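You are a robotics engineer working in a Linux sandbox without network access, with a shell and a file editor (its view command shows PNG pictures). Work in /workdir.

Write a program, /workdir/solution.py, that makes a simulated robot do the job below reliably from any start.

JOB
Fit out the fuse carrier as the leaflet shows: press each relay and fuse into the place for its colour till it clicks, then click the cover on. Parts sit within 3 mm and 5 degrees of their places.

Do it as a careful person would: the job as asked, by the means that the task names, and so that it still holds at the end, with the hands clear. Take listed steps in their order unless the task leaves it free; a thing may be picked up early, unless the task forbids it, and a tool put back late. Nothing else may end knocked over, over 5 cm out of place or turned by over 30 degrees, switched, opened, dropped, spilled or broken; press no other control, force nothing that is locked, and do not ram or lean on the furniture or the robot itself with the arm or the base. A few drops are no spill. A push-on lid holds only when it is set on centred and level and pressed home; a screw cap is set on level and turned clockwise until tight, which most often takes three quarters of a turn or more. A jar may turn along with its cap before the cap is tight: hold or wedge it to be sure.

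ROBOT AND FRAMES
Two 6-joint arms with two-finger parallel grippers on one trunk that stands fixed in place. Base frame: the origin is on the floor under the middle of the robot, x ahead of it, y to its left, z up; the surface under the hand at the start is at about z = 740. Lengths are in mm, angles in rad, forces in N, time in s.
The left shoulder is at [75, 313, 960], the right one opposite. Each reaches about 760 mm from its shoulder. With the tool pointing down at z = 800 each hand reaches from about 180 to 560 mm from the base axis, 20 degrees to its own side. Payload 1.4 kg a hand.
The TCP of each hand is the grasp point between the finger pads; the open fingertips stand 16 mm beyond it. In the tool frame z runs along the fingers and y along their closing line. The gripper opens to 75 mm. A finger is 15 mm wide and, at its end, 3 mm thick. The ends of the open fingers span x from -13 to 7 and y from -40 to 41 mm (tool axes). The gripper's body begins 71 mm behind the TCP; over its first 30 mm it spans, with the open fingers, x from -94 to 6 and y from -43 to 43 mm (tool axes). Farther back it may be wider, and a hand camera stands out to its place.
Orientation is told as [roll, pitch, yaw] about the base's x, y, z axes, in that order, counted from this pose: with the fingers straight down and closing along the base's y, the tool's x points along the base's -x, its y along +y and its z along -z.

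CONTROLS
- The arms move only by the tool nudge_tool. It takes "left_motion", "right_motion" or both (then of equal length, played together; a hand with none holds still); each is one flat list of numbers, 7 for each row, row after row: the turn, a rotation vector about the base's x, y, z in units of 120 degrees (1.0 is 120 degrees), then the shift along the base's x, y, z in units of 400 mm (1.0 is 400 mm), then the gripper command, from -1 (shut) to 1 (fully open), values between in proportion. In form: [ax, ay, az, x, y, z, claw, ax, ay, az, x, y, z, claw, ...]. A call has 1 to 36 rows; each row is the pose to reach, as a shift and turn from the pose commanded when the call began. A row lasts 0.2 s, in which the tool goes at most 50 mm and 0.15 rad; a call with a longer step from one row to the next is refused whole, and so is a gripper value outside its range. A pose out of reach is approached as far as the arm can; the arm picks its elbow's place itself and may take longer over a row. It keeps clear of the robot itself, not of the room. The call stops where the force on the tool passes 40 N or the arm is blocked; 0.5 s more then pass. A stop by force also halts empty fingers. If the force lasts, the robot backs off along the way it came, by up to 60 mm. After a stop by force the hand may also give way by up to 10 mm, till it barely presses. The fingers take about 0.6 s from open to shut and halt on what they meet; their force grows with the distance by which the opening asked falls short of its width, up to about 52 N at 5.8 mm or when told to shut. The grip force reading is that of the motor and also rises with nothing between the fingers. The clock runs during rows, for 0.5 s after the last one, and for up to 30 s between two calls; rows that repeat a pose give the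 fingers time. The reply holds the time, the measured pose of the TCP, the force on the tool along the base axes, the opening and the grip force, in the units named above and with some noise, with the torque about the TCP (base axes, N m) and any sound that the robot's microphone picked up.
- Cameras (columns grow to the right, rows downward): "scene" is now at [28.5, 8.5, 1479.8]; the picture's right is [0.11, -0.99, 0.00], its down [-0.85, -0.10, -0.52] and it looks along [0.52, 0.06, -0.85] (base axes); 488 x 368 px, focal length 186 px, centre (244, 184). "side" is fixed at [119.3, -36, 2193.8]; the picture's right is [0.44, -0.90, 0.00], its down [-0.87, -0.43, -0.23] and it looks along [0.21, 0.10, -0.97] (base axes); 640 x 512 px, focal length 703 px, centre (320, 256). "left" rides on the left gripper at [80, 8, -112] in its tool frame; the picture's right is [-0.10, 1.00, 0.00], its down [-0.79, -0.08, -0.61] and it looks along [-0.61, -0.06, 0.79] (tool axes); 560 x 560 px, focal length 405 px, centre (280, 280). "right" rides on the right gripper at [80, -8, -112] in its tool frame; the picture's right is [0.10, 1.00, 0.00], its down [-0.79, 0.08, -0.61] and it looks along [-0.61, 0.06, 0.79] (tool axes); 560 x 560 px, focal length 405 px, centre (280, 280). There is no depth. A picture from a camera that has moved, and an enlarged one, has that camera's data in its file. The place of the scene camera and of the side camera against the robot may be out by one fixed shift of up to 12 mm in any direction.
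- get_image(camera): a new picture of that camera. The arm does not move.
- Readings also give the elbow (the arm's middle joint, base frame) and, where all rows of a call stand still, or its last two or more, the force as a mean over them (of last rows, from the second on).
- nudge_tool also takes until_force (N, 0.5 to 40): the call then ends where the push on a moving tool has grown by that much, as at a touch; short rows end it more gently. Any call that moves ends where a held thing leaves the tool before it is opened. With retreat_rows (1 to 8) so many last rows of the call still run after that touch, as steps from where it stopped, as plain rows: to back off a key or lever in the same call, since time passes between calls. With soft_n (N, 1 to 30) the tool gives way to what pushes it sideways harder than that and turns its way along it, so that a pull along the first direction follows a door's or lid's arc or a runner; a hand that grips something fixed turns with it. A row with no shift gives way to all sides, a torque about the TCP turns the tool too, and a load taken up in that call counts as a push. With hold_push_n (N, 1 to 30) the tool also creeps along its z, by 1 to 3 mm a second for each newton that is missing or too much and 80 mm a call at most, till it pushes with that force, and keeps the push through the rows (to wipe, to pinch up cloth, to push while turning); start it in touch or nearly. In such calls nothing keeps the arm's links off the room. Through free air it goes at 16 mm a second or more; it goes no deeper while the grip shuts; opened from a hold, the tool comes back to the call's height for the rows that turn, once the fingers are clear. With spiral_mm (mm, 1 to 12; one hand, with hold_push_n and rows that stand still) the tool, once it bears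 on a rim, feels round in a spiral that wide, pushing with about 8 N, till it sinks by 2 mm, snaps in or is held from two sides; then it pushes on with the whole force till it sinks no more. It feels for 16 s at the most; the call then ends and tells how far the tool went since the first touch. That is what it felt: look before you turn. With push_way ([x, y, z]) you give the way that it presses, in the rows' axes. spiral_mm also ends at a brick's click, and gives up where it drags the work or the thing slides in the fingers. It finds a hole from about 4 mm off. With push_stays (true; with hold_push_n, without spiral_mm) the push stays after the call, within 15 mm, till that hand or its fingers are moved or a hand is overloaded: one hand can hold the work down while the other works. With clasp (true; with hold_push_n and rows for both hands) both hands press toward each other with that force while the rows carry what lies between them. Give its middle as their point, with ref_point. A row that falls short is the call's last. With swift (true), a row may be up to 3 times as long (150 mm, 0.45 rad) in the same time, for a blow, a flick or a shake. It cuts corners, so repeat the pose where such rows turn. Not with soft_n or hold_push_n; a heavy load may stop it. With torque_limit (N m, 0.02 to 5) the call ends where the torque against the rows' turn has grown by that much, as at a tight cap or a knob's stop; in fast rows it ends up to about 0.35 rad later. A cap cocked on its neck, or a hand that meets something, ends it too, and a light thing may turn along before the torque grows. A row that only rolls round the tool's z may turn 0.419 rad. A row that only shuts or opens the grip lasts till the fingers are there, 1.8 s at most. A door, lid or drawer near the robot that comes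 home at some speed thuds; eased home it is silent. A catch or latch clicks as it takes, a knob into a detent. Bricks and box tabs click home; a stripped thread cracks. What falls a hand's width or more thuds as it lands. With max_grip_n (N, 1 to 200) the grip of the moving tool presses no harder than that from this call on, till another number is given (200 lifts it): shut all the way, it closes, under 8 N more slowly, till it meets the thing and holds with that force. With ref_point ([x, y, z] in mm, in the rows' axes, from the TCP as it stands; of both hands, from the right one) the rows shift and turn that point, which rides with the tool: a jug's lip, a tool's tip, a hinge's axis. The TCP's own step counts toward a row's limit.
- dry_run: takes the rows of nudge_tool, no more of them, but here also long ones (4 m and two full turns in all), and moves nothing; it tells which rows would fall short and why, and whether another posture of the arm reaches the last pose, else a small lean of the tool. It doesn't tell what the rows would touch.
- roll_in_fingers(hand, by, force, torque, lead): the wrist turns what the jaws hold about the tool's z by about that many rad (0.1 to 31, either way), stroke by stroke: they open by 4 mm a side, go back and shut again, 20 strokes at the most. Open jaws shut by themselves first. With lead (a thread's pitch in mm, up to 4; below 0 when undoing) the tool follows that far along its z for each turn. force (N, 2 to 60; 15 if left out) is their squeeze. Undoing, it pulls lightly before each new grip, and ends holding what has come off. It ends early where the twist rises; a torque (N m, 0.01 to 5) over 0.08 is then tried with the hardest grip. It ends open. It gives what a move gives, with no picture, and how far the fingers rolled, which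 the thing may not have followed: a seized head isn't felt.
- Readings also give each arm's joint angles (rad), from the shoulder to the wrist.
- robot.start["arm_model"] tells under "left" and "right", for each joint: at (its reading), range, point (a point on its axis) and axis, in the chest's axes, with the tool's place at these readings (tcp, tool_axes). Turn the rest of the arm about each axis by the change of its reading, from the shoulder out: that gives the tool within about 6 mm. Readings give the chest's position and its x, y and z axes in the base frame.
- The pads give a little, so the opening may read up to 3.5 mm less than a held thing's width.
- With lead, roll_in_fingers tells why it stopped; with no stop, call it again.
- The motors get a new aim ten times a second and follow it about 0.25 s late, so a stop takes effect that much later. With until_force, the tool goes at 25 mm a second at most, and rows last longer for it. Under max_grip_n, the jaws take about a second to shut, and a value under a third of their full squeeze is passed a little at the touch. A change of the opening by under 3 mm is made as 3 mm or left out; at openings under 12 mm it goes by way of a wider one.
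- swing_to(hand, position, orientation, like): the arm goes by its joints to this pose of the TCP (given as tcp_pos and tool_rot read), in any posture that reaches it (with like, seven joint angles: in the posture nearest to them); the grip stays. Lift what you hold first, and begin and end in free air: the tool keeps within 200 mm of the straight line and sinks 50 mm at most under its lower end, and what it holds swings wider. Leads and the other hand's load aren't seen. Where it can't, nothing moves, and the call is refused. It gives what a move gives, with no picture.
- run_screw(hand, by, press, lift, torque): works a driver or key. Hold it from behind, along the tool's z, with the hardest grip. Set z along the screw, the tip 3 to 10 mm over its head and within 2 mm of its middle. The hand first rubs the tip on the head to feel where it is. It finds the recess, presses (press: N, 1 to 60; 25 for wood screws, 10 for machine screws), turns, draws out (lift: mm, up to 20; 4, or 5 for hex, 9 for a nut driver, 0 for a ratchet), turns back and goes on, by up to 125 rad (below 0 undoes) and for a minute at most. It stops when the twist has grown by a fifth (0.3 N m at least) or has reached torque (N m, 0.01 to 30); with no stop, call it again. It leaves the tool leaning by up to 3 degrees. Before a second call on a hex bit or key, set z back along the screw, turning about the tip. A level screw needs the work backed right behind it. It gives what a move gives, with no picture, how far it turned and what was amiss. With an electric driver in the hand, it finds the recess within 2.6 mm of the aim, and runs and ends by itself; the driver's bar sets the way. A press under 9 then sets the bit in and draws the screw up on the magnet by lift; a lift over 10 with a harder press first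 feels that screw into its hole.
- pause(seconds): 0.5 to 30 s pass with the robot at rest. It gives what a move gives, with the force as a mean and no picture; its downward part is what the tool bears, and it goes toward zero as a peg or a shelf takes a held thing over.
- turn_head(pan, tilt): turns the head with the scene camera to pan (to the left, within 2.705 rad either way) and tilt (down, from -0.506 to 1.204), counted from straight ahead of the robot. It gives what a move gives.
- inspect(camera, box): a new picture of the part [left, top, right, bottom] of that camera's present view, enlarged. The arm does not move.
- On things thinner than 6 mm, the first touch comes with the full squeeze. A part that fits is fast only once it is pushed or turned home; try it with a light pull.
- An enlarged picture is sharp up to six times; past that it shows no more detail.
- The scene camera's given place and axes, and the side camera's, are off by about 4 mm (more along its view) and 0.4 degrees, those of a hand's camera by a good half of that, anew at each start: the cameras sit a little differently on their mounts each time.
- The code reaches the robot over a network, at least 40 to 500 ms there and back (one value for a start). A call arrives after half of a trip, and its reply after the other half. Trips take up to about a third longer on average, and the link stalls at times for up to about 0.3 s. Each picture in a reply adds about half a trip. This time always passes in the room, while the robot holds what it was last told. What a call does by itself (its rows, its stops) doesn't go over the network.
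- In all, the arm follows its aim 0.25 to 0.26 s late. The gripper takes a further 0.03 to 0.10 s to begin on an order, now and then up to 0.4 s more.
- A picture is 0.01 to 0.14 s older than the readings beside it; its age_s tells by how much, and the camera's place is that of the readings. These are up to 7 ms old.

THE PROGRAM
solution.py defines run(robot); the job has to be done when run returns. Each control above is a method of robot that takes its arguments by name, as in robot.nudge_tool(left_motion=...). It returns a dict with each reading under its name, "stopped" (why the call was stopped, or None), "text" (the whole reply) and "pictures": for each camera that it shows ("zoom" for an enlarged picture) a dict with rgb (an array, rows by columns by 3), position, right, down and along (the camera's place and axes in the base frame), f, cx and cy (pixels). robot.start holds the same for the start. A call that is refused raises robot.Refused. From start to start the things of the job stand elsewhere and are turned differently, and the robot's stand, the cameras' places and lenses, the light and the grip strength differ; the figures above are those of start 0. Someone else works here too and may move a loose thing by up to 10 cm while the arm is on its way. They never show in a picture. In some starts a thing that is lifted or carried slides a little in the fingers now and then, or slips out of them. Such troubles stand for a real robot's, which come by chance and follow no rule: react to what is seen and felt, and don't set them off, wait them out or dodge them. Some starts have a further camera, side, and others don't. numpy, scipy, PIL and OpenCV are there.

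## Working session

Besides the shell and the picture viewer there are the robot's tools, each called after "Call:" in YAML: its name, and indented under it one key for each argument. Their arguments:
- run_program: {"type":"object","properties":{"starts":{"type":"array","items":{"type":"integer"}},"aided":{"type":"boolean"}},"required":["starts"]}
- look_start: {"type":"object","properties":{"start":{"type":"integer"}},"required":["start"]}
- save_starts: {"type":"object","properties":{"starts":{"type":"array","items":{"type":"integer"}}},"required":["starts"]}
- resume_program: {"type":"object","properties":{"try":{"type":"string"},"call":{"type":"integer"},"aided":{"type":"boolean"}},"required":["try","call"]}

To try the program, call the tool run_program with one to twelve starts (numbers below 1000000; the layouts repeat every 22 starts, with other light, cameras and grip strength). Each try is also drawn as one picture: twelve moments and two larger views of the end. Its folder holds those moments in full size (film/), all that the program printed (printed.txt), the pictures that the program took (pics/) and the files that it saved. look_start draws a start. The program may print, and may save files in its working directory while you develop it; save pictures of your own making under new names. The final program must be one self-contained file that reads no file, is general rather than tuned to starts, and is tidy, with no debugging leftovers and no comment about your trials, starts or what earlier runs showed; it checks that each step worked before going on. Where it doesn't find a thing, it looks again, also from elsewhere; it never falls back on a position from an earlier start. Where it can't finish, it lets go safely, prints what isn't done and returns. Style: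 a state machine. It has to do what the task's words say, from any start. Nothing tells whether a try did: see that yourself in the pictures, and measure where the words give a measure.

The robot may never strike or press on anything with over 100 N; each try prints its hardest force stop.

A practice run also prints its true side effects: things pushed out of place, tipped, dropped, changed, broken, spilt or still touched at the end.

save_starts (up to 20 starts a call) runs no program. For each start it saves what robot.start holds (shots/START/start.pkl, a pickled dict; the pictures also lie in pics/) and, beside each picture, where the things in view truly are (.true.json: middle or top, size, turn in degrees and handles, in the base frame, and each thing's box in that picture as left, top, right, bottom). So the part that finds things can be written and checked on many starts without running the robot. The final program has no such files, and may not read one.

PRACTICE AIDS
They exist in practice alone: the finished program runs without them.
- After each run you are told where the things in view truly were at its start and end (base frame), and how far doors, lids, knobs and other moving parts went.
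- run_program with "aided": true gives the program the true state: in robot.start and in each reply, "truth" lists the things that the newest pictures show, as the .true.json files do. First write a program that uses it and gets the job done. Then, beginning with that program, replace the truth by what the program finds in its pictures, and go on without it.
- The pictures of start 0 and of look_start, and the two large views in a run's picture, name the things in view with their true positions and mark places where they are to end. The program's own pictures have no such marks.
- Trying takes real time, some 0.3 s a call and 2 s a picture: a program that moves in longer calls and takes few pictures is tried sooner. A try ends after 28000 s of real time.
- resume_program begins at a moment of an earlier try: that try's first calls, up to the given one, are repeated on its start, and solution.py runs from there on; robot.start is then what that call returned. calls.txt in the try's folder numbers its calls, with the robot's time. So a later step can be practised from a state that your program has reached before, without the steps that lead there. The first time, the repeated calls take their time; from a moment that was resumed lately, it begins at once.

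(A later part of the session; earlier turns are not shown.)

```bash
cd /workdir && cat src/j_scene.py && cat dev/u9b.py
```

```text
# ---------------------------------------------------------------- the scene

TABLE_HEIGHT = 740.0   # roughly; the carrier gives the exact height
COVER_SEAT = -8.0
CARRIER_SOLIDS = [Solid.around(np.vstack([corners((-124.7, 124.7), (-57.2, 57.2), 0),
                                          corners((-130, 130), (-63, 63), (-9, -CARRIER_HEIGHT))])),
                  Solid.block(153.5, 70, -CARRIER_HEIGHT, 4 - CARRIER_HEIGHT)]
BOLTS = [Solid.block(6, 6, 4, 10).at(shift(spot)) for spot in corners((-143, 143), (-52, 52), -CARRIER_HEIGHT)]
TRUNK = [Solid.around(corners((-150, 150), (-400, 400), (860, 902))), Solid.around(corners((-90, 90), (-90, 90), (900, 1600)))]
NEAR_TRUNK = [solid.grown(22) for solid in TRUNK]
WORK_AREA = corners((150, 900), (-760, 760), TABLE_HEIGHT)


@dataclass(eq=False)
class Thing:
    shape: Shape
    colour: str
    frame: np.ndarray
    support: float = 1.0
    setbacks: int = 0

    @property
    def middle(self):
        return place(self.frame, self.shape.middle)

    def solids(self):
        return [LEAFLET_STAND.at(self.frame)] if self.shape is LEAFLET else self.shape.solids(self.frame)

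    def top_spots(self):
        """Where a fingertip can bear on it from above, first over its middle."""
        column = self.middle + np.outer(np.arange(0, 25, 0.25), EZ)
        spots = column[self.solids()[0].distance(column) < 0.01][-1:]
        if self.shape is COVER:
            spots = np.vstack([spots, place(self.frame, corners((-100, 100), 0, COVER.low[2]))])
        return spots


@dataclass(eq=False)
class Socket:
    """A place on the carrier, with the part that the leaflet asks for and its step there."""
    name: str
    shape: Shape
    colour: str
    seat: np.ndarray
    step: int
    filled: bool = False    # a part stands in it
    clicked: bool = False
    home: bool = False      # and that part has been seen to sit right
    landings: int = 0
    presses: int = 0
    setbacks: float = 0

    def depth(self, frame):
        """How far all of the part's blades, or its whole rim, are in at a pose in the carrier's frame."""
        points = self.shape.corners
        return -place(frame, points[points[:, 2] < points[:, 2].min() + 0.1])[:, 2].max()

    def holds(self, frame):
        """Whether a pose in the carrier's frame is that of a part that is home."""
        miss = offset_between(self.seat, frame)
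        return self.depth(frame) > self.depth(self.seat) - 2 and length(miss[:2]) < 2 and length(miss[3:]) < 4 * DEG


class Scene:
    """Where everything is, as last seen."""

    def __init__(self, carrier):
        self.carrier = carrier
        self.things = []     # all that lies loose
        self.sockets = []
        self.dismissed = []  # patches of colour that turned out to be no part
        self.refuted = []    # things that a close look didn't bear out
        self.overview = None

    @property
    def table(self):
        return self.carrier[2, 3] - CARRIER_HEIGHT

    def all_of(self, shape, colour=None):
        return [thing for thing in self.things if thing.shape is shape and colour in (None, thing.colour)]

    def seated(self, colour=None):
        return [s.shape.body.at(self.carrier @ s.seat) for s in self.sockets if s.filled and colour in (None, s.colour)]

    def carrier_moved(self, carrier):
        """Calibration has found the carrier's true pose; all that was seen beside it goes along."""
        for thing in self.things:
            thing.frame = carrier @ inverse(self.carrier) @ thing.frame
        self.carrier = carrier

    def solids(self, but=None, opaque=False):
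        """All that stands on the table, but for one thing or the part in one socket."""
        out = [solid.at(self.carrier) for solid in CARRIER_SOLIDS + BOLTS]
        for socket in self.sockets:
            if socket.filled and socket is not but:
                out += socket.shape.solids(self.carrier @ socket.seat)[:1 if opaque else 2]
        for thing in self.things:
            if thing is not but:
                out += thing.solids()[:1 if opaque and thing.shape is COVER else None]
        return out

    def obstacles(self, but=None):
        return self.solids(but) + NEAR_TRUNK + [Solid.block(3000, 3000, self.table - 300, self.table)]

    def tops(self):
        """The bodies on whose flat tops a part can come to lie."""
        return ([solid.at(self.carrier) for solid in CARRIER_SOLIDS]
                + [thing.solids()[-1] for thing in self.things if thing.shape in RACKS + [COVER]])

    def level_under(self, point):
        levels = [top.corners[:, 2].max() for top in self.tops()]
        return max([self.table] + [level for level, top in zip(levels, self.tops())
                                   if top.distance(np.r_[point[:2], level - 1]) < 0])

    def at_hand(self, point):
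        """Whether a point lies in the work area, and near enough to the carrier to belong to this job."""
        inside = abs(point - WORK_AREA.mean(0)) < np.ptp(WORK_AREA, axis=0) / 2 + 60 * EX
        return inside[:2].all() and abs(place(inverse(self.carrier), point)[0]) < 620

    def bare(self, points, view=None):
        """Whether a view, or else the head's last one, shows bare table under each point."""
        view = view or self.overview
        pixels = view.pixels(points * (1, 1, 0) + EZ * self.table)
        colours = sample(view.rgb, pixels[..., None, :] + corners((-2, 0, 2), (-2, 0, 2), 0)[:, :2]).mean(-2)
        return view.shows(pixels) & (likeness(colours.reshape(1, -1, 3), "table").reshape(points.shape[:-1]) > 0.5)

    def on_table(self, view, spot, blockers):
        """Whether a spot is mostly surrounded by table and by the things known to be on it."""
        ring = spot + place(turn(2, np.arange(16) * np.pi / 8), 48 * EX)
        ring = ring[view.shows(view.pixels(ring)) & ~hidden_by(blockers, ring, view.eye, 0)]
        return len(ring) > 4 and (self.bare(ring, view) | hidden_by(self.solids(), ring, view.eye, 5)).mean() > 0.55

    def settled(self, shape, frame, view):
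        """A seen pose made level if it nearly is, and put onto what bears it; from afar, along the line of sight."""
        middle = place(frame, shape.middle)
        up = frame[:3, :3] @ np.round(frame[2, :3])
        if up[2] > np.cos(4 * DEG) * length(up):
            frame = shift(middle) @ from_twist(np.r_[0, 0, 0, np.cross(up, EZ)]) @ shift(-middle) @ frame
        levels = [self.table, self.level_under(middle) if shape in RESTS else self.table]
        rise = min((level - place(frame, shape.corners)[:, 2].min() for level in levels), key=abs)
        way = view.eye - middle if view.camera == "scene" else EZ
        return shift(way * np.clip(rise, -5, 5) / way[2]) @ frame

    def without_seated(self, view, colour):
        """A view with the seated parts of a colour blanked out, so that they aren't taken for loose ones."""
        bodies = self.seated(colour)
        if colour not in HUES or not bodies:
            return view
        coloured = (likeness(blur(view.rgb, 1), colour) > 0.3) * view.outline([body.grown(12) for body in bodies])
        labels = cv2.connectedComponents(coloured)[1]
        blank = coloured * np.isin(labels, labels[view.outline(bodies) > 0])
        return replace(view, free=1 - cv2.dilate(blank, np.ones((5, 5))))

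    def identify(self, view, pixel, shapes, colour, blockers, but=None):
        """Which of these shapes fits best at a pixel, and its fit."""
        best = None, Fit(np.eye(4), -np.inf, 0, 0, 0)
        others = self.solids(but, opaque=True)
        for shape in shapes:
            levels, leaning = {self.table}, False
            spot = view.on_level(pixel, self.table + shape.middle[2])
            if shape in RESTS:
                levels = {top.corners[:, 2].max() for top in self.tops()} | levels
                levels = [z for z in levels if self.level_under(view.on_level(pixel, z + 8)) == z] or [self.table]
                spot = view.on_level(pixel, min(levels) + 8)
                leaning = clearance(others, spot - 4 * EZ) < shape.radius
            patch = Patch(view, spot, 1.3 * shape.radius + 16, colour, others + blockers)
            frames = [frame for level in levels for frame in lying_poses(shape, view, pixel, level, leaning)]
            fit = patch.search(shape, frames, self.looseness(shape))
            if shape not in RESTS:
                fit = patch.refine(shape, fit.frame, self.looseness(shape), 0.08 * shape.radius)
            if fit.score > best[1].score:
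                best = shape, fit
        return best

    @staticmethod
    def looseness(shape):
        tilt = 0.06 if shape in RESTS else 0.003
        return spread_of((0.2 * shape.radius, 0.2 * shape.radius, 1.5), (tilt, tilt, 0.3))

    def refit(self, view, thing, blockers):
        """Look for a known thing near where it was."""
        shape = thing.shape
        patch = Patch(view, thing.middle, 1.3 * shape.radius + 16, thing.colour, self.solids(thing, True) + blockers)
        return patch.refine(shape, thing.frame, self.looseness(shape), 3 + 0.02 * shape.radius)

    def update(self, view, blockers):
        """Follow the known things in a wide view, drop those that have gone, and find the others."""
        for thing in list(self.things):
            if view.shows(view.pixels(thing.middle)):
                fit = self.refit(view, thing, blockers)
                if fit.shown > 0.35 and (fit.support < 0.3 or fit.fill < 0.35):
                    trace("gone", thing.shape.name, thing.colour, thing.middle, fit.support, fit.fill, fit.shown)
                    self.things.remove(thing)
                    self.dismissed.clear()
                elif fit.shown > 0.7 and length(place(fit.frame, thing.shape.middle) - thing.middle) > 4:
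                    thing.frame = self.settled(thing.shape, fit.frame, view)
        self.discover(view, blockers)

    def rediscover(self, view, colour, blockers):
        """Make out anew the loose parts of one colour in a hand's view, and any others that aren't known."""
        self.things = [thing for thing in self.things if thing.colour != colour or not view.shows(view.pixels(thing.middle))
                       or hidden_by(blockers + self.solids(thing, True), thing.middle, view.eye, 0)]
        self.dismissed.clear()
        self.discover(view, blockers)

    def examine(self, view, thing, blockers):
        """The fit of a known thing in a close view, however it lies there now; None if it has gone."""
        view = self.without_seated(view, thing.colour)
        fit = self.refit(view, thing, blockers)
        shown = fit.shown
        if fit.support < 0.7 or shown < 0.7:
            _, other = self.identify(view, view.pixels(thing.middle), [thing.shape], thing.colour, blockers, thing)
            fit = other if other.score > fit.score + 3 else fit
        trace("  examined", fit.score, fit.support, fit.fill, fit.shown)
        if fit.support > 0.4 and fit.support + fit.fill > 0.75 and fit.shown > 0.2:
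            return fit
        if shown < 0.35:
            raise Setback("the thing is hidden from here")
        return None

    def discover(self, view, blockers):
        """Find the things in a view that aren't known yet."""
        smooth = blur(view.rgb, 1)
        for shape, colour, least, most in ((LEAFLET, "paper", 2e4, 9e5), (RACKS[0], "wood", 3e3, 4e4),
                                           (RACKS[1], "wood", 2e3, 4e4), (COVER, "dark", 400, 3000)):
            if not self.all_of(shape):
                for pixel in self.unexplained(view, smooth, colour, least, most, blockers)[:8]:
                    if self.adopt(view, pixel, [shape], colour, blockers):
                        break
        for colour in BRIGHT_COLOURS:
            rest = self.without_seated(view, colour)
            for pixel in self.unexplained(rest, smooth, colour, 60, 3500, blockers):
                self.adopt(rest, pixel, [FUSE, RELAY], colour, blockers)
        for pixel in self.unexplained(view, smooth, "dark", 150, 3500, blockers):
            self.adopt(view, pixel, [RELAY], "black", blockers)

    def unexplained(self, view, smooth, colour, least, most, blockers):
        """Pixels in the work area with a patch of a colour that no known thing accounts for."""
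        if colour in BRIGHT_COLOURS:
            known = self.seated(colour) + [t.solids()[0] for t in self.things if t.colour == colour or t.shape is LEAFLET]
        else:
            known = self.solids(opaque=True)
        mask = (likeness(smooth, colour) > 0.5) & (view.outline([s.grown(2) for s in known] + blockers) == 0)
        mask &= view.free is None or view.free > 0
        side = max(2, round({"paper": 6, "dark": 5}.get(colour, 2) * view.scale(self.carrier[:3, 3])))
        mask = cv2.morphologyEx(mask.astype(np.uint8), cv2.MORPH_OPEN, np.ones((min(side, 15),) * 2))
        if colour == "paper":
            mask = cv2.morphologyEx(mask, cv2.MORPH_CLOSE, np.ones((min(3 * side, 45),) * 2))
        level = self.table + (LEAFLET.middle[2] if colour == "paper" else 10)
        return [pixel for pixel in blobs(view, mask, least, most, EZ * level) if self.at_hand(view.on_level(pixel, level))]

    def adopt(self, view, pixel, shapes, colour, blockers):
        """Take what lies at a pixel into the scene if it has one of these shapes."""
        ray = view.on_level(pixel, self.table)
        if any(kind == (shapes, colour) and length(ray - spot) < 5 for kind, spot in self.dismissed):
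            return False
        if shapes[0] in RESTS and not self.on_table(view, view.on_level(pixel, self.table + 8), blockers):
            return False
        shape, fit = self.identify(view, pixel, shapes, colour, blockers)
        thing = Thing(shape, colour, self.settled(shape, fit.frame, view), fit.support)
        ruled_out = [t.solids()[0] for t in self.refuted if view.camera == "scene" and (t.shape, t.colour) == (shape, colour)]
        mistaken = next((t for t in self.things if t.colour == colour and t.shape in RESTS and view.camera != "scene"
                         and length(t.middle - thing.middle) < 20), None)
        good = (fit.support > 0.48 and fit.fill > (0.2 if fit.score > 150 else 0.5) and fit.shown > 0.2
                and fit.score > 30 * fit.shown and clearance(self.solids(mistaken) + ruled_out, thing.middle) > -2.5)
        trace("  found" if good else "  no", shape.name, colour, thing.middle, fit.score, fit.support, fit.fill, fit.shown)
        if good:
            self.things = [t for t in self.things if t is not mistaken] + [thing]
        else:
            self.dismissed.append(((shapes, colour), ray))
        return good
from off import *
import re,os
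np.set_printoptions(precision=1)
E={}
for run in sys.argv[1:]:
    k=0
    for l in open(f'/workdir/runs/{run}/log.txt'):
        if 'head sees cover' in l:
            n=int(l.split()[1][1:]); v=lv(run,n); k+=1
            if run=='025_start5' and 2<k<18: continue
            cov=[t for t in v.truth if 'cover' in t['name']][0]
            R=np.array([t['centre'] for t in v.truth if t['name']=='relay']); F=np.array([t['centre'] for t in v.truth if t['name']=='blade fuse'])
            if len(R)<4 or len(F)<8: continue
            yaw=heading(R.mean(0)-F.mean(0))-heading(RELAY_PLACES.mean(0)-FUSE_PLACES.mean(0))
            P=np.vstack([RELAY_PLACES,FUSE_PLACES]); A=np.vstack([R,F])
            for _ in range(3):
                Q=place(turn(2,yaw),P-P.mean(0))[:,:2]; B=(A-A.mean(0))[:,:2]; B=B[cdist(Q,B).argmin(1)]
                yaw+=(Q[:,0]*B[:,1]-Q[:,1]*B[:,0]).sum()/(Q**2).sum()
            o=A.mean(0)-place(turn(2,yaw),P.mean(0)); o[2]=780
            d=place(turn(2,-yaw),np.array(cov['centre'])-o)
            st=[os.path.basename(f)[:-4] for f in sorted(glob.glob(f'/workdir/runs/{run}/states/*')) if int(os.path.basename(f)[:4])<v.call][-1]
            job=lj(run,st); arm=job.holder
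            for a in job.rig.arms: a.joints,a.drift,a.hold=(v.arms[a.name][x] for x in ('joints','drift','hold'))
            frame=arm.tool@arm.hold; car=job.scene.carrier
            patch=Patch(v,place(frame,COVER.middle),COVER.radius+15,'dark',job.blockers('scene'),330)
            out=[]
            for name,sp in (('a',spread_of((3,3,.3),.02)),('all',spread_of(3,.02))):
                x,y,z,a,b=grid((-3,0,3),(-3,0,3),(-3,0,3),(-.045,0,.045),(-.045,0,.045))
                S=frame@shift(vectors(x,y,z)+COVER.middle)@turn(0,a)@turn(1,b)@shift(-COVER.middle)
                S=sorted(S,key=lambda s:-patch.judge(COVER,s,1.5).score)[:8]
                fit=best_of(patch.refine(COVER,s,sp,3) for s in [frame]+S)
                f=inverse(car)@fit.frame; box=place(f,corners((-128.5,128.5),(-61.5,61.5),(0,67)))[:,2]+780
                e=place(f,33.4*EZ)-d; E.setdefault(name,[]).append(np.r_[e,np.ptp(box)-np.ptp(cov['foot_top_z'])])
                out+=[e,f'{np.ptp(box)-67:.0f}',f'{fit.score:.0f}|']
            print(run[4:],n,'true',np.ptp(cov['foot_top_z'])-67,*out,f[:2,2]/DEG)
for k,e in E.items(): print(k,np.mean(e,0),np.std(e,0))
```

```bash
cd /workdir && sed -n 303,348p src/l_job.py; cat dev/rep.py; cat dev/mid.py; cat dev/sm
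```

```text
        self.turn_head()
        self.align_head()
        self.survey()
        raise Setback("the leaflet can't be read")

    def choose(self):
        """Take the next empty place in the leaflet's order, and the thing for it that is easiest to get."""
        scene = self.scene
        empty = [socket for socket in scene.sockets if not socket.home]
        if not empty or max(socket.setbacks for socket in empty) > MOST_SETBACKS:
            return State.FINISH
        self.survey()
        self.socket = socket = min(empty, key=lambda s: (s.step, s.setbacks // 4))
        things = scene.all_of(socket.shape, socket.colour)
        if not things:
            return State.SEARCH
        steps = self.planner.steps_to_go(socket)
        self.thing = min(things, key=lambda t: min(self.planner.pick(t, steps)[1], 9) + t.setbacks - 4 * t.support)
        return State.APPROACH

    def search(self):
        """Look with the hands' cameras where the head can't see."""
        scene, socket = self.scene, self.socket
        spots = list(place(scene.carrier, [(-90, 85, -35), (90, 85, -35), (0, 0, 0), (-170, 0, -35), (170, 0, -35)]))
        spots += [thing.middle + 40 * EX for thing in scene.things if thing.shape in RACKS + [COVER]]
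        spots += list(corners((220, 420, 620), (-550, -200, 200, 550), scene.table))
        for spot in spots:
            arm = min(self.rig.arms, key=lambda a: length(spot - a.base))
            self.park(self.rig.other(arm))
            joints = self.planner.vantage(arm, spot, (240, 380), lambda _, sights: -4 * sights[:, 2])
            if joints is not None:
                self.travel(arm, joints)
                scene.rediscover(self.rig.look(arm.name), socket.colour, self.blockers(arm.name))
                if things := scene.all_of(socket.shape, socket.colour):
                    self.thing = things[0]
                    return State.APPROACH
        raise Setback(f"no {socket.colour} {socket.shape.name} is to be seen")

    def approach(self):
        """Bring a hand up to the thing and look at it from there, till plan and sight agree."""
        thing, scene, planner = self.thing, self.scene, self.planner
        steps = planner.steps_to_go(self.socket)
        for leeway in (7, 11, 15, 19):
            reach = planner.pick(thing, steps)[0]
            if reach is None or thing.setbacks >= 3:
                reach = planner.drag(thing, steps) or reach
import glob
def rep(a,b,n=1):
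    hits=[(f,open(f).read()) for f in glob.glob('/workdir/src/*.py')]; hits=[(f,s) for f,s in hits if a in s]
    c=sum(s.count(a) for f,s in hits)
    assert c==n or (n==0 and c>0),(c,a)
    for f,s in hits: open(f,'w').write(s.replace(a,b))
def redef(name,new):
    """replace a whole def/class (by its header text) with new text"""
    hits=[]
    for f in glob.glob('/workdir/src/*.py'):
        L=open(f).read().split('\n')
        hits+=[(f,L,i) for i,l in enumerate(L) if l.lstrip().startswith(name)]
    assert len(hits)==1,(name,len(hits))
    f,L,i=hits[0]; ind=len(L[i])-len(L[i].lstrip()); j=i+1
    while j<len(L) and (not L[j].strip() or len(L[j])-len(L[j].lstrip())>ind): j+=1
    while not L[j-1].strip(): j-=1
    if not new.strip():
        while not L[i-1].strip(): i-=1
    open(f,'w').write('\n'.join(L[:i]+(new.strip('\n').split('\n') if new.strip() else [])+L[j:]))
MOST_SETBACKS, MOST_STATES = 7, 330
#!/usr/bin/env python3
"""sm RUN... : one line per socket with the state letters and setbacks"""
import sys,glob,re
A=dict(FIND_CARRIER='',CALIBRATE='',READ_LEAFLET='',CHOOSE='',SEARCH='?',APPROACH='a',DRAG='D',GRASP='g',DECIDE='',HAND_OVER='H',PUT_DOWN='P',SET_IN='s',PRESS='p',CHECK='c',PRESS_AGAIN='R',RECOVER='',REVIEW='V',FINISH='$')
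for pat in sys.argv[1:]:
  for d in sorted(glob.glob(f'/workdir/runs/{pat}*')):
    out='';cur=None;last=''
    for l in open(d+'/log.txt'):
        w=l.split()
        if len(w)<4 or not re.match(r'c\d+$',w[0]): continue
        if w[3]=='STATE':
            if w[5]!=cur and A[w[4]]: cur=w[5]; out+=f' {cur}@{w[0][1:]}:'
            out+=A[w[4]]
        elif w[3]=='SETBACK': t=' '.join(w[4:])[:50]; out+=f'[{w[0]} {"=" if t==last else t}]'; last=t
        elif w[3]=='landed': out+='.'
        elif w[3]=='push' and w[5]=='0': out+='!'
        elif w[3]=='stopped': out+='<'+' '.join(w[5:])[:14]+'>'
        elif w[3]=='CRASH': out+=' CRASH'
    print(d.split('/')[-1],out,w[2])
```

```bash
cd /workdir && cat src/k_planner.py
```

```text
# ----------------------------------------------------------------- planning

HALF_TURNS = np.array([np.eye(4), turn(2, np.pi)])   # every part fits either way round
STANDOFF = 32.0   # how far short of its goal a hand stops to look
SIDE_GRIP = (58 * DEG, 215 * DEG)   # grips that leave a part's top free for the other hand


class Grips:
    """Ways to hold a thing, each as the tool's pose in the thing's frame."""

    def __init__(self, shape, tools):
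        self.shape, self.tools = shape, tools
        self.axis = np.abs(tools[:, :3, 1]).argmax(1)   # along which the fingers close
        self.width = (shape.high - shape.low)[self.axis]
        self.angle = np.arctan2(tools[:, 2, 0], -tools[:, 2, 2])   # 0 straight from the top
        self.from_top = (self.angle > -57 * DEG) & (self.angle < 42 * DEG)
        self.from_side = (self.angle - SIDE_GRIP[0]) % (2 * np.pi) < SIDE_GRIP[1] - SIDE_GRIP[0]
        pad = corners(np.arange(-9, 7.1, 1.0), 0, np.arange(1.5, 15.6, 1.0))
        pad = pad[FINGER[0].distance(pad + EY) < 0.01]
        self.bite = (shape.body.distance(place(tools, pad)) < 0).mean(1)   # the pad's share that bears

    @staticmethod
    def usual(shape):
        angles = np.arange(-66, 31, 6) if shape is COVER else np.arange(-180, 180, 7.5)
        depths = {FUSE: (3.2, 1.8, 0), RELAY: (1, -3), COVER: (6, 2)}[shape]
        quarter, angle, depth = grid(np.arange(4) * np.pi / 2, angles * DEG, depths)
        spot = shape.middle - vectors(z=2.5 * np.sin(angle) ** 2)
        if shape is COVER:   # a hand that has to lean far takes the handle by its near end
            spot = shape.middle - vectors(x=16 * np.cos(quarter) ** 2 * (angle < -57 * DEG))
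        return Grips(shape, turn(2, quarter) @ shift(spot) @ turn(1, angle) @ POINTING_DOWN
                     @ shift(vectors(z=depth) - FINGERTIP))


GRIPS = {shape: Grips.usual(shape) for shape in (FUSE, RELAY, COVER)}
LOAD_SKIN = {shape: np.vstack([skin(piece, 30 if shape is COVER else 12) for piece in shape.pieces]) for shape in GRIPS}


def load_skin(arm):
    return place(arm.hold, LOAD_SKIN[arm.part.shape]) if arm.part else None


def backed(tool, distance=STANDOFF):
    return tool @ shift(-distance * EZ)


def raised(tool, height):
    return shift(height * EZ) @ tool


def cheapest(costs, surcharge, most=400, batch=16):
    """The index with the least cost once a slow surcharge is added, and that cost; None if there is none."""
    order = np.argsort(costs)[:min(most, np.isfinite(costs).sum())]
    best = None, np.inf
    for first in range(0, len(order), batch):
        chosen = order[first:first + batch]
        if costs[chosen[0]] > best[1] - 0.02:
            break
        totals = costs[chosen] + surcharge(chosen)
        if totals.min() < best[1]:
            best = chosen[totals.argmin()], totals.min()
    return best


def crowding(room, ample=5.0):
    """A cost for little room; infinite for none."""
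    return np.where(room > 0, np.maximum(1 - room / ample, 0) ** 2, np.inf)


@dataclass
class Reach:
    """A planned pose of one hand on a thing."""
    arm: Arm
    grip: np.ndarray   # the tool's pose in the thing's frame
    opening: float
    frame: np.ndarray = None   # where the thing is to be, if not where it is now
    force: float = 0.0         # with which shut fingertips bear down to slide it


class Planner:
    """Finds grips, postures and paths that are in reach and clear of everything."""

    def __init__(self, rig, scene):
        self.rig, self.scene = rig, scene
        self.random = np.random.default_rng(0)

    def room(self, arm, joints, width, obstacles, load=None, caution=1.0):
        """The room to spare between an arm and the obstacles, for each posture."""
        frames = arm.frames_at(joints)
        hand = arm.hand.skin(width)
        margins = caution * (np.minimum(0.07 * (FINGERTIP[2] - hand[:, 2]), 10) + 0.5)
        rooms = [clearance(obstacles, place(frames[-1], hand)) - margins]
        rooms += [clearance(obstacles, place(frame, points)) - 8 for frame, points in zip(frames[2:], LINK_SKINS)]
        if load is not None:
            rooms.append(clearance(obstacles, place(frames[-1], load)) - 1)
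        return np.concatenate(rooms, -1).min(-1)

    def path(self, arm, goal):
        """A joint path through free air."""
        obstacles = self.scene.obstacles() + self.rig.other(arm).solids(loaded=True)

        def lifted(joints, height):
            tool = arm.tool_at(joints)
            inward = unit((arm.base - tool[:3, 3]) * (1, 1, 0))
            return np.clip(arm.joints_for(shift((EZ + 0.2 * inward) * height) @ tool), JOINT_LOW + 0.05, JOINT_HIGH - 0.05)

        def shortfall(stops):
            parts = [np.linspace(a, b, int(np.abs(b - a).max() / 0.05) + 2) for a, b in zip(stops, stops[1:])]
            joints = np.vstack(parts)
            room = self.room(arm, joints, arm.width, obstacles, load_skin(arm))
            way = np.r_[0, np.cumsum(length(np.diff(forward(arm.stand, joints)[:, :3, 3], axis=0)))]
            return (np.minimum(np.minimum(room[0] + 0.2 * way, room[-1] + 0.2 * (way[-1] - way)) - 4, 18) - room).max()

        ends = np.array([arm.joints, goal])
        routes = [[]] + [[lifted(end, height) for end, height in zip(ends, heights) if height]
                         for heights in ((0, 60), (60, 0), (60, 60), (130, 130))]
        routes += [[lifted(ends[0], 60 * (k % 2)), ends.mean(0) + self.random.normal((0, -0.4, 0.2, 0, 0, 0), 0.3),
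                    lifted(goal, 60 * (k // 2 % 2))] for k in range(24)]
        best = np.inf, None
        for route in routes:
            route = [np.clip(stop, JOINT_LOW + 0.02, JOINT_HIGH - 0.02) for stop in route] + [goal]
            best = min(best, (shortfall([arm.joints] + route), route), key=lambda pair: pair[0])
            if best[0] <= 0:
                break
        trace("  path", arm.name, len(best[1]), best[0])
        if best[0] > 10:
            raise Setback("no clear path")
        return best[1]

    def vantage(self, arm, point, distances, liking):
        """A posture in which the hand's camera sees a point past the fingers; `liking` rates joints and sight lines."""
        count = 1500
        yaw, pitch, roll = self.random.uniform((-2.0, -0.8, -0.7), (2.0, 0.6, 0.7), (count, 3)).T
        turned = turn(2, heading(point - arm.base) + yaw) @ turn(1, pitch) @ turn(0, roll) @ POINTING_DOWN
        sights = place(turned, unit(np.array([-0.33, 0, 0.95])))
        eyes = point - sights * self.random.uniform(*distances, (count, 1))
        joints = arm.joints_for(shift(eyes - place(turned, arm.mount[:3, 3])) @ turned)
        obstacles = self.scene.obstacles() + self.rig.other(arm).solids()
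        index, _ = cheapest(0.3 * arm.awkwardness(joints) - liking(joints, sights),
                            lambda some: crowding(self.room(arm, joints[some], arm.width, obstacles) - 24))
        return None if index is None else joints[index]

    def seatings(self, arm, grips, socket):
        """For each grip, the cost of pressing the part home with it, and the seat's pose that goes with that."""
        seats = socket.seat @ HALF_TURNS
        costs = np.full((2, len(grips.tools)), np.inf)
        obstacles = self.scene.obstacles(socket) if socket.shape is not COVER else NEAR_TRUNK + [
            solid for leaflet in self.scene.all_of(LEAFLET) for solid in leaflet.solids()]
        for seat, cost in zip(seats, costs):
            tools = self.scene.carrier @ seat @ grips.tools
            joints = arm.joints_for(tools)
            rough = (2 * arm.awkwardness(joints) + arm.awkwardness(arm.joints_for(raised(tools, 50))) + 1 - grips.bite
                     + grips.angle ** 2 + 0.3 * (grips.width > 50))
            for width in set(grips.width):
                some = np.isfinite(rough) & grips.from_top & (grips.width == width) & (joints[:, 2] > ELBOW_BEND + 0.4)
                cost[some] = rough[some] + crowding(self.room(arm, joints[some], width + 8, obstacles))
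        return costs.min(0), seats[costs.argmin(0)]

    def steps_to_go(self, socket):
        """For each arm and usual grip, about how many more holds it takes to seat the part."""
        grips = GRIPS[socket.shape]
        seatings = {arm: self.seatings(arm, grips, socket)[0] for arm in self.rig.arms}
        crosswise = {arm: np.array([costs[grips.axis != axis].min() for axis in (0, 1)])[grips.axis]
                     for arm, costs in seatings.items()}
        steps = {}
        for arm in self.rig.arms:
            taken = crosswise[self.rig.other(arm)]
            options = [0.3 * seatings[arm], np.where(np.isfinite(np.minimum(taken, crosswise[arm])), 3.0, 5.0)]
            if socket.shape is not COVER:
                options.append(np.where(grips.from_side, np.minimum(1 + 0.2 * taken, 3), np.inf)
                               + np.maximum(80 * DEG - abs(grips.angle), 0))
            if socket.shape is RELAY:
                options.append(np.where(grips.from_top, 2.5, np.inf))
            steps[arm] = np.min(options, 0)
        return steps

    def pick(self, thing, steps, frame=None, most=400):
        """The best way to pick a thing up where it lies, or at a given pose, and its cost."""
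        grips, frame = GRIPS[thing.shape], thing.frame if frame is None else frame
        obstacles = self.scene.obstacles(thing)
        ground = [obstacles.pop()] + thing.shape.solids(frame)[1:] * (thing.shape is COVER)
        tools, body = frame @ grips.tools, place(frame, thing.shape.body.corners)
        screens = [solid for solid in self.scene.solids(thing, opaque=True) if solid.distance(body).min() < 120]
        best = None, np.inf
        for arm, gap in itertools.product(self.rig.arms, (6.0, 3.0)):
            joints, before = arm.joints_for(tools), arm.joints_for(backed(tools))

            def surcharge(some):
                eyes = place(backed(tools[some]), arm.mount[None, :3, 3])
                out = 3 * hidden_by(screens, body, eyes).mean(1) ** 2
                for width in set(grips.width[some]):
                    same = grips.width[some] == width
                    at, off, opening = joints[some[same]], before[some[same]], width + 2 * gap
                    out[same] += (1.5 * crowding(self.room(arm, np.array([at, off]), opening, obstacles).min(0))
                                  + crowding(self.room(arm, at, opening, ground) + 0.5, 0.5))
                return out

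            costs = (steps[arm] + 0.6 * (arm.awkwardness(joints) + arm.awkwardness(before)) + 0.4 * (gap < 5)
                     + 0.2 / np.maximum(grips.bite, 1e-3) + 2 * (1 + tools[:, 2, 2]))
            costs[(grips.bite < 0.15) | (tools[:, 2, 2] > -0.38)] = np.inf
            index, cost = cheapest(np.where(costs < best[1], costs, np.inf), surcharge, most)
            if cost < best[1]:
                best = Reach(arm, grips.tools[index], grips.width[index] + 2 * gap), cost
        return best

    def put_down(self, arm, steps):
        """A free spot on the table for the held thing, from where it can be picked up best."""
        thing, grips = arm.part, GRIPS[arm.part.shape]
        shape, scene = thing.shape, self.scene
        spots = corners(np.arange(230, 700, 22), np.arange(-560, 561, 22), scene.table)
        ring = place(turn(2, np.arange(8) * np.pi / 4), 60 * EX)
        free = clearance(scene.solids(), spots + 3 * EZ, 80)
        keep = (free > min(shape.radius + 8, 65)) & scene.bare(spots) & (
            scene.bare(spots[:, None] + ring) | (clearance(scene.solids(), spots[:, None] + ring, 80) < 70)).all(1)
        if not keep.any():
            raise Setback("no free spot on the table")
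        rests = np.array([rest @ half for rest in RESTS.get(shape, [np.eye(4)]) for half in HALF_TURNS])
        rests = rests[(rests @ inverse(arm.hold))[:, 2, 2] < (0 if shape is COVER else -0.45)]
        count = 9000
        spot, rest = self.random.choice(np.flatnonzero(keep), count), self.random.choice(rests, count)
        frames = shape.resting(shift(spots[spot]) @ turn(2, self.random.uniform(0, 2 * np.pi, count)) @ rest
                               @ shift(-shape.middle), scene.table)
        tools = frames @ inverse(arm.hold)
        joints = arm.joints_for(tools)
        costs = (arm.awkwardness(joints) + arm.awkwardness(arm.joints_for(raised(tools, STANDOFF))) - free[spot] / 100
                 + length(spots[spot] - (350, 0, scene.table)) / 800 + 1.2 * (shape is FUSE) * (abs(rest[:, 2, 0]) < 0.9))
        onward = np.full(count, 9.0)
        for picker in self.rig.arms:
            square = (np.abs(np.sin(2 * grips.angle)) < 0.01) | (grips.angle < 0) & grips.from_top
            order = np.argsort(np.where(square, steps[picker] - 0.01 * grips.bite, np.inf))[:square.sum()]
            _, firsts = np.unique(grips.tools[order, :3, :3].round(2) + 0.0, axis=0, return_index=True)
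            for index in order[firsts]:
                tools = frames @ grips.tools[index]
                some = np.isfinite(costs) & (tools[:, 2, 2] < -0.75) & (onward > steps[picker][index])
                effort = steps[picker][index] + picker.awkwardness(picker.joints_for(tools[some]))
                onward[some] = np.minimum(onward[some], effort)
        solids = scene.solids()

        def surcharge(some):
            return (crowding(self.room(arm, joints[some], arm.width + 14, solids + NEAR_TRUNK), 15)
                    + crowding(self.room(arm, joints[some], arm.width, scene.obstacles()[-1:]) + 3, 1)
                    + crowding(clearance(solids, place(frames[some], LOAD_SKIN[shape])).min(1) - 8, 25))

        options = []
        while len(options) < 8 and (choice := cheapest(costs + onward, surcharge, 3000, 64))[0] is not None:
            index, cost = choice
            excess = min(self.pick(thing, steps, frames[index], 100)[1], 9) - onward[index]
            trace("  put down", cost, onward[index], excess)
            options.append((cost + excess, index))
            if excess < 1.3:
                break
            costs[length(spots[spot] - spots[spot[index]]) < 50] = np.inf
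        if not options:
            raise Setback("no free spot in reach")
        return frames[min(options)[1]]

    def handover(self, giver, wanted):
        """Where the other hand can take the held part with one of the usual grips, rated by `wanted`."""
        taker, shape = self.rig.other(giver), giver.part.shape
        grips, held = GRIPS[shape], Grips(shape, inverse(giver.hold)[None])
        giving = [solid for width in held.width[0] + np.array([0, 10]) for solid in giver.hand.solids(width, held.tools[0])]
        wanted = np.where(grips.axis != held.axis[0], wanted, np.inf)
        for index in np.flatnonzero(np.isfinite(wanted)):
            tool, opening = grips.tools[index], grips.width[index] + 12
            leaving = place(np.array([backed(held.tools[0], d) for d in (0, 20, 45)]), giver.hand.skin(held.width[0]))
            gap = min(clearance(giving, place(np.array([tool, backed(tool)]), taker.hand.skin(opening))).min(),
                      clearance(taker.hand.solids(opening, tool), leaving).min())
            wanted[index] += 2 * crowding(gap, 6)
        count = 30000
        spots = self.random.uniform((260, -260, 60), (520, 260, 200), (count, 3)) + EZ * self.scene.table
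        yaw, pitch, roll = self.random.uniform((-1.4, -1.5, -np.pi), (1.4, 0.3, np.pi), (count, 3)).T
        tools = (shift(spots) @ turn(2, heading(spots - giver.base) + yaw) @ turn(1, pitch) @ turn(2, roll)
                 @ POINTING_DOWN)
        gives, frames = giver.joints_for(tools), tools @ giver.hold
        base = (giver.awkwardness(gives) + giver.awkwardness(giver.joints_for(backed(tools, 45)))
                + (spots[:, 2] - self.scene.table) / 200
                + 1 - clearance(self.scene.tops(), spots * (1, 1, 0) + EZ * (self.scene.table + 2), 70) / 70)
        gives, frames, base = (a[np.isfinite(base)] for a in (gives, frames, base))
        obstacles = self.scene.obstacles()
        best = None, np.inf
        for index in np.argsort(wanted)[:min(6, np.isfinite(wanted).sum())]:
            tools, opening = frames @ grips.tools[index], grips.width[index] + 12
            takes = taker.joints_for(np.array([tools, backed(tools)]))

            def surcharge(some):
                apart = [min(self.room(taker, takes[:, k], opening, giver.solids(gives[k])[-len(LINKS):]).min(),
                             self.room(giver, gives[k], giver.width, taker.solids(takes[0, k])[-len(LINKS):])) for k in some]
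                return crowding(np.min([self.room(taker, takes[:, some], opening, obstacles).min(0), apart,
                                        self.room(giver, gives[some], giver.width, obstacles)], 0) - 10, 15)

            costs = wanted[index] + base + taker.awkwardness(takes).sum(0)
            choice, cost = cheapest(np.where(costs < best[1], costs, np.inf), surcharge, 200)
            if cost < best[1]:
                best = Reach(taker, grips.tools[index], opening, frames[choice]), cost
        trace("  handover", best[1], np.sort(wanted)[:3])
        return best[0]

    def touch(self, thing, frames, obstacles, points, force=0.0, suits=None):
        """How shut fingertips can be at one of these points and go along with a thing through these poses.

        `suits` tells which turns of the tool will do. Unless they bear down, the fingers begin clear of the thing.
        """
        spot, yaw, lean, roll = grid(range(len(points)), np.arange(-40, 41, 10) * DEG, np.arange(0, 73, 4) * DEG,
                                     np.arange(-105, 106, 15) * DEG)
        best = None, np.inf
        for arm in self.rig.arms:
            turned = turn(2, heading(thing.middle - arm.base) + yaw) @ turn(1, -lean) @ turn(2, roll) @ POINTING_DOWN
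            ends = place(turned, corners((-3, 6), (-2.5, 2.5), FINGERTIP[2]))
            bearing = np.exp(ends[..., 2:].min(1, keepdims=True) - ends[..., 2:])
            tools = shift(points[spot] - (ends * bearing).sum(1) / bearing.sum(1)) @ turned
            joints = arm.joints_for(np.array(frames)[:, None] @ inverse(thing.frame) @ tools)
            costs = arm.awkwardness(joints).mean(0) + lean ** 2 + 0.1 * abs(roll) + 0.05 * spot

            def surcharge(some):
                room = 3 * clearance([] if force else thing.solids(), place(tools[some], arm.hand.skin(0))).min(1) - 4
                for postures in joints[:, some]:
                    clear = room > 0
                    room[clear] = np.minimum(room[clear], self.room(arm, postures[clear], 0, obstacles, caution=0.4) + 1)
                return crowding(room, 8)

            costs = np.where((costs < best[1]) & (suits is None or suits(turned[:, :3, :3])), costs, np.inf)
            index, cost = cheapest(costs, surcharge, 800, 32)
            if cost < best[1]:
                best = Reach(arm, inverse(thing.frame) @ tools[index], 0.0, frames[-1], force), cost
        return best[0]

    def stroke(self, thing, way, far, obstacles):
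        """How shut fingertips can slide a thing: by friction on its top, hooked over its far edge, or from behind."""
        frames = shift(np.outer(np.linspace(0, far + 12, 4), way)) @ thing.frame   # the soft arm trails its aim
        solids, force = thing.solids(), 3 + 3 * WEIGHTS[thing.shape]
        line = thing.middle - np.outer(np.arange(200), way)
        edge = np.flatnonzero(solids[0].distance(line) < 0).max()
        hook = vectors(*line[edge + 7, :2], solids[0].corners[:, 2].max() - 1)
        line[:, 2] = min(solid.corners[:, 2].min() for solid in solids) + (4 if thing.shape is FUSE else 9)
        behind = line[np.flatnonzero(clearance(solids, line) < 6).max(initial=0)::7][:3]

        def pads_down(turned):   # only the pads' ends have the friction to drag with
            return (abs(turned[:, 2, :2]) < 0.52).all(1)

        def leaning_over(turned):
            return (turned[:, 2, 2] > -0.85) & (unit(turned[:, :2, 2]) @ way[:2] < -0.8)

        def facing(turned):   # the fingers' back edge is slanted and would push the thing aside
            return (way @ turned)[:, 0] > -0.4

        return (self.touch(thing, frames, obstacles, thing.top_spots(), force, pads_down)
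                or self.touch(thing, frames, obstacles, hook[None], 2.0, leaning_over)
                or self.touch(thing, frames, obstacles, behind, 0.0, facing))

    def way_out(self, thing, spots):
        """How far a thing would have to slide from each of these spots, round the others, to lie free and near."""
        cell, corner = 10.0, WORK_AREA.min(0)
        xs, ys = (np.arange(0, span, cell) for span in np.ptp(WORK_AREA[:, :2], axis=0))
        cells = corner + vectors(*np.meshgrid(xs, ys, indexing="ij"), 3)
        gaps = clearance(self.scene.solids(thing), cells, 110) - min(0.6 * thing.shape.radius, 65)
        away = np.min([length((cells - arm.base)[..., :2]) for arm in self.rig.arms], 0)
        toll = cell * (20 * np.exp(-np.maximum(gaps, 0) / 6) + np.exp((away - 680) / 30))
        to_go = np.where((gaps > 35) & (away < 540), 0, 1e4)
        for _ in range(60):
            to_go = np.minimum(to_go, grey_erosion(to_go, structure=-cell * np.hypot(*np.mgrid[-1:2, -1:2])) + toll)
        return map_coordinates(to_go, (spots - corner)[:, :2].T / cell, order=1, mode="nearest")

    def drag(self, thing, steps):
        """How to slide a thing with the fingertips to where it can be picked up, or at least nearer to there."""
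        solids, obstacles = self.scene.solids(thing), self.scene.obstacles(thing)
        points = place(thing.frame, LOAD_SKIN[thing.shape])
        tight = min(clearance(solids, points).min() - 1.5, 2)
        angle, far = grid(np.arange(24) * np.pi / 12, (20, 40, 80, 130))
        ways = vectors(np.cos(angle), np.sin(angle))
        moves = ways * far[:, None]
        gaps = clearance(solids, points + (np.linspace(0, 1, 12)[:, None, None] * moves)[..., None, :]).min(-1)
        to_go = self.way_out(thing, thing.middle + np.vstack([moves, np.zeros(3)]))
        costs = to_go[:-1] / 100 + abs(far - 40) / 200 - gaps[-1] / 40 + 3 * (gaps.min(0) < tight)
        fallback = None
        for rank, index in enumerate(k for k in np.argsort(costs) if to_go[k] < to_go[-1] + 5):
            if fallback and rank >= 14:
                break
            reach = self.stroke(thing, ways[index], far[index], obstacles)
            if reach and self.pick(thing, steps, shift(moves[index]) @ thing.frame, 60)[0]:
                return reach
            fallback = fallback or reach
        return fallback
```

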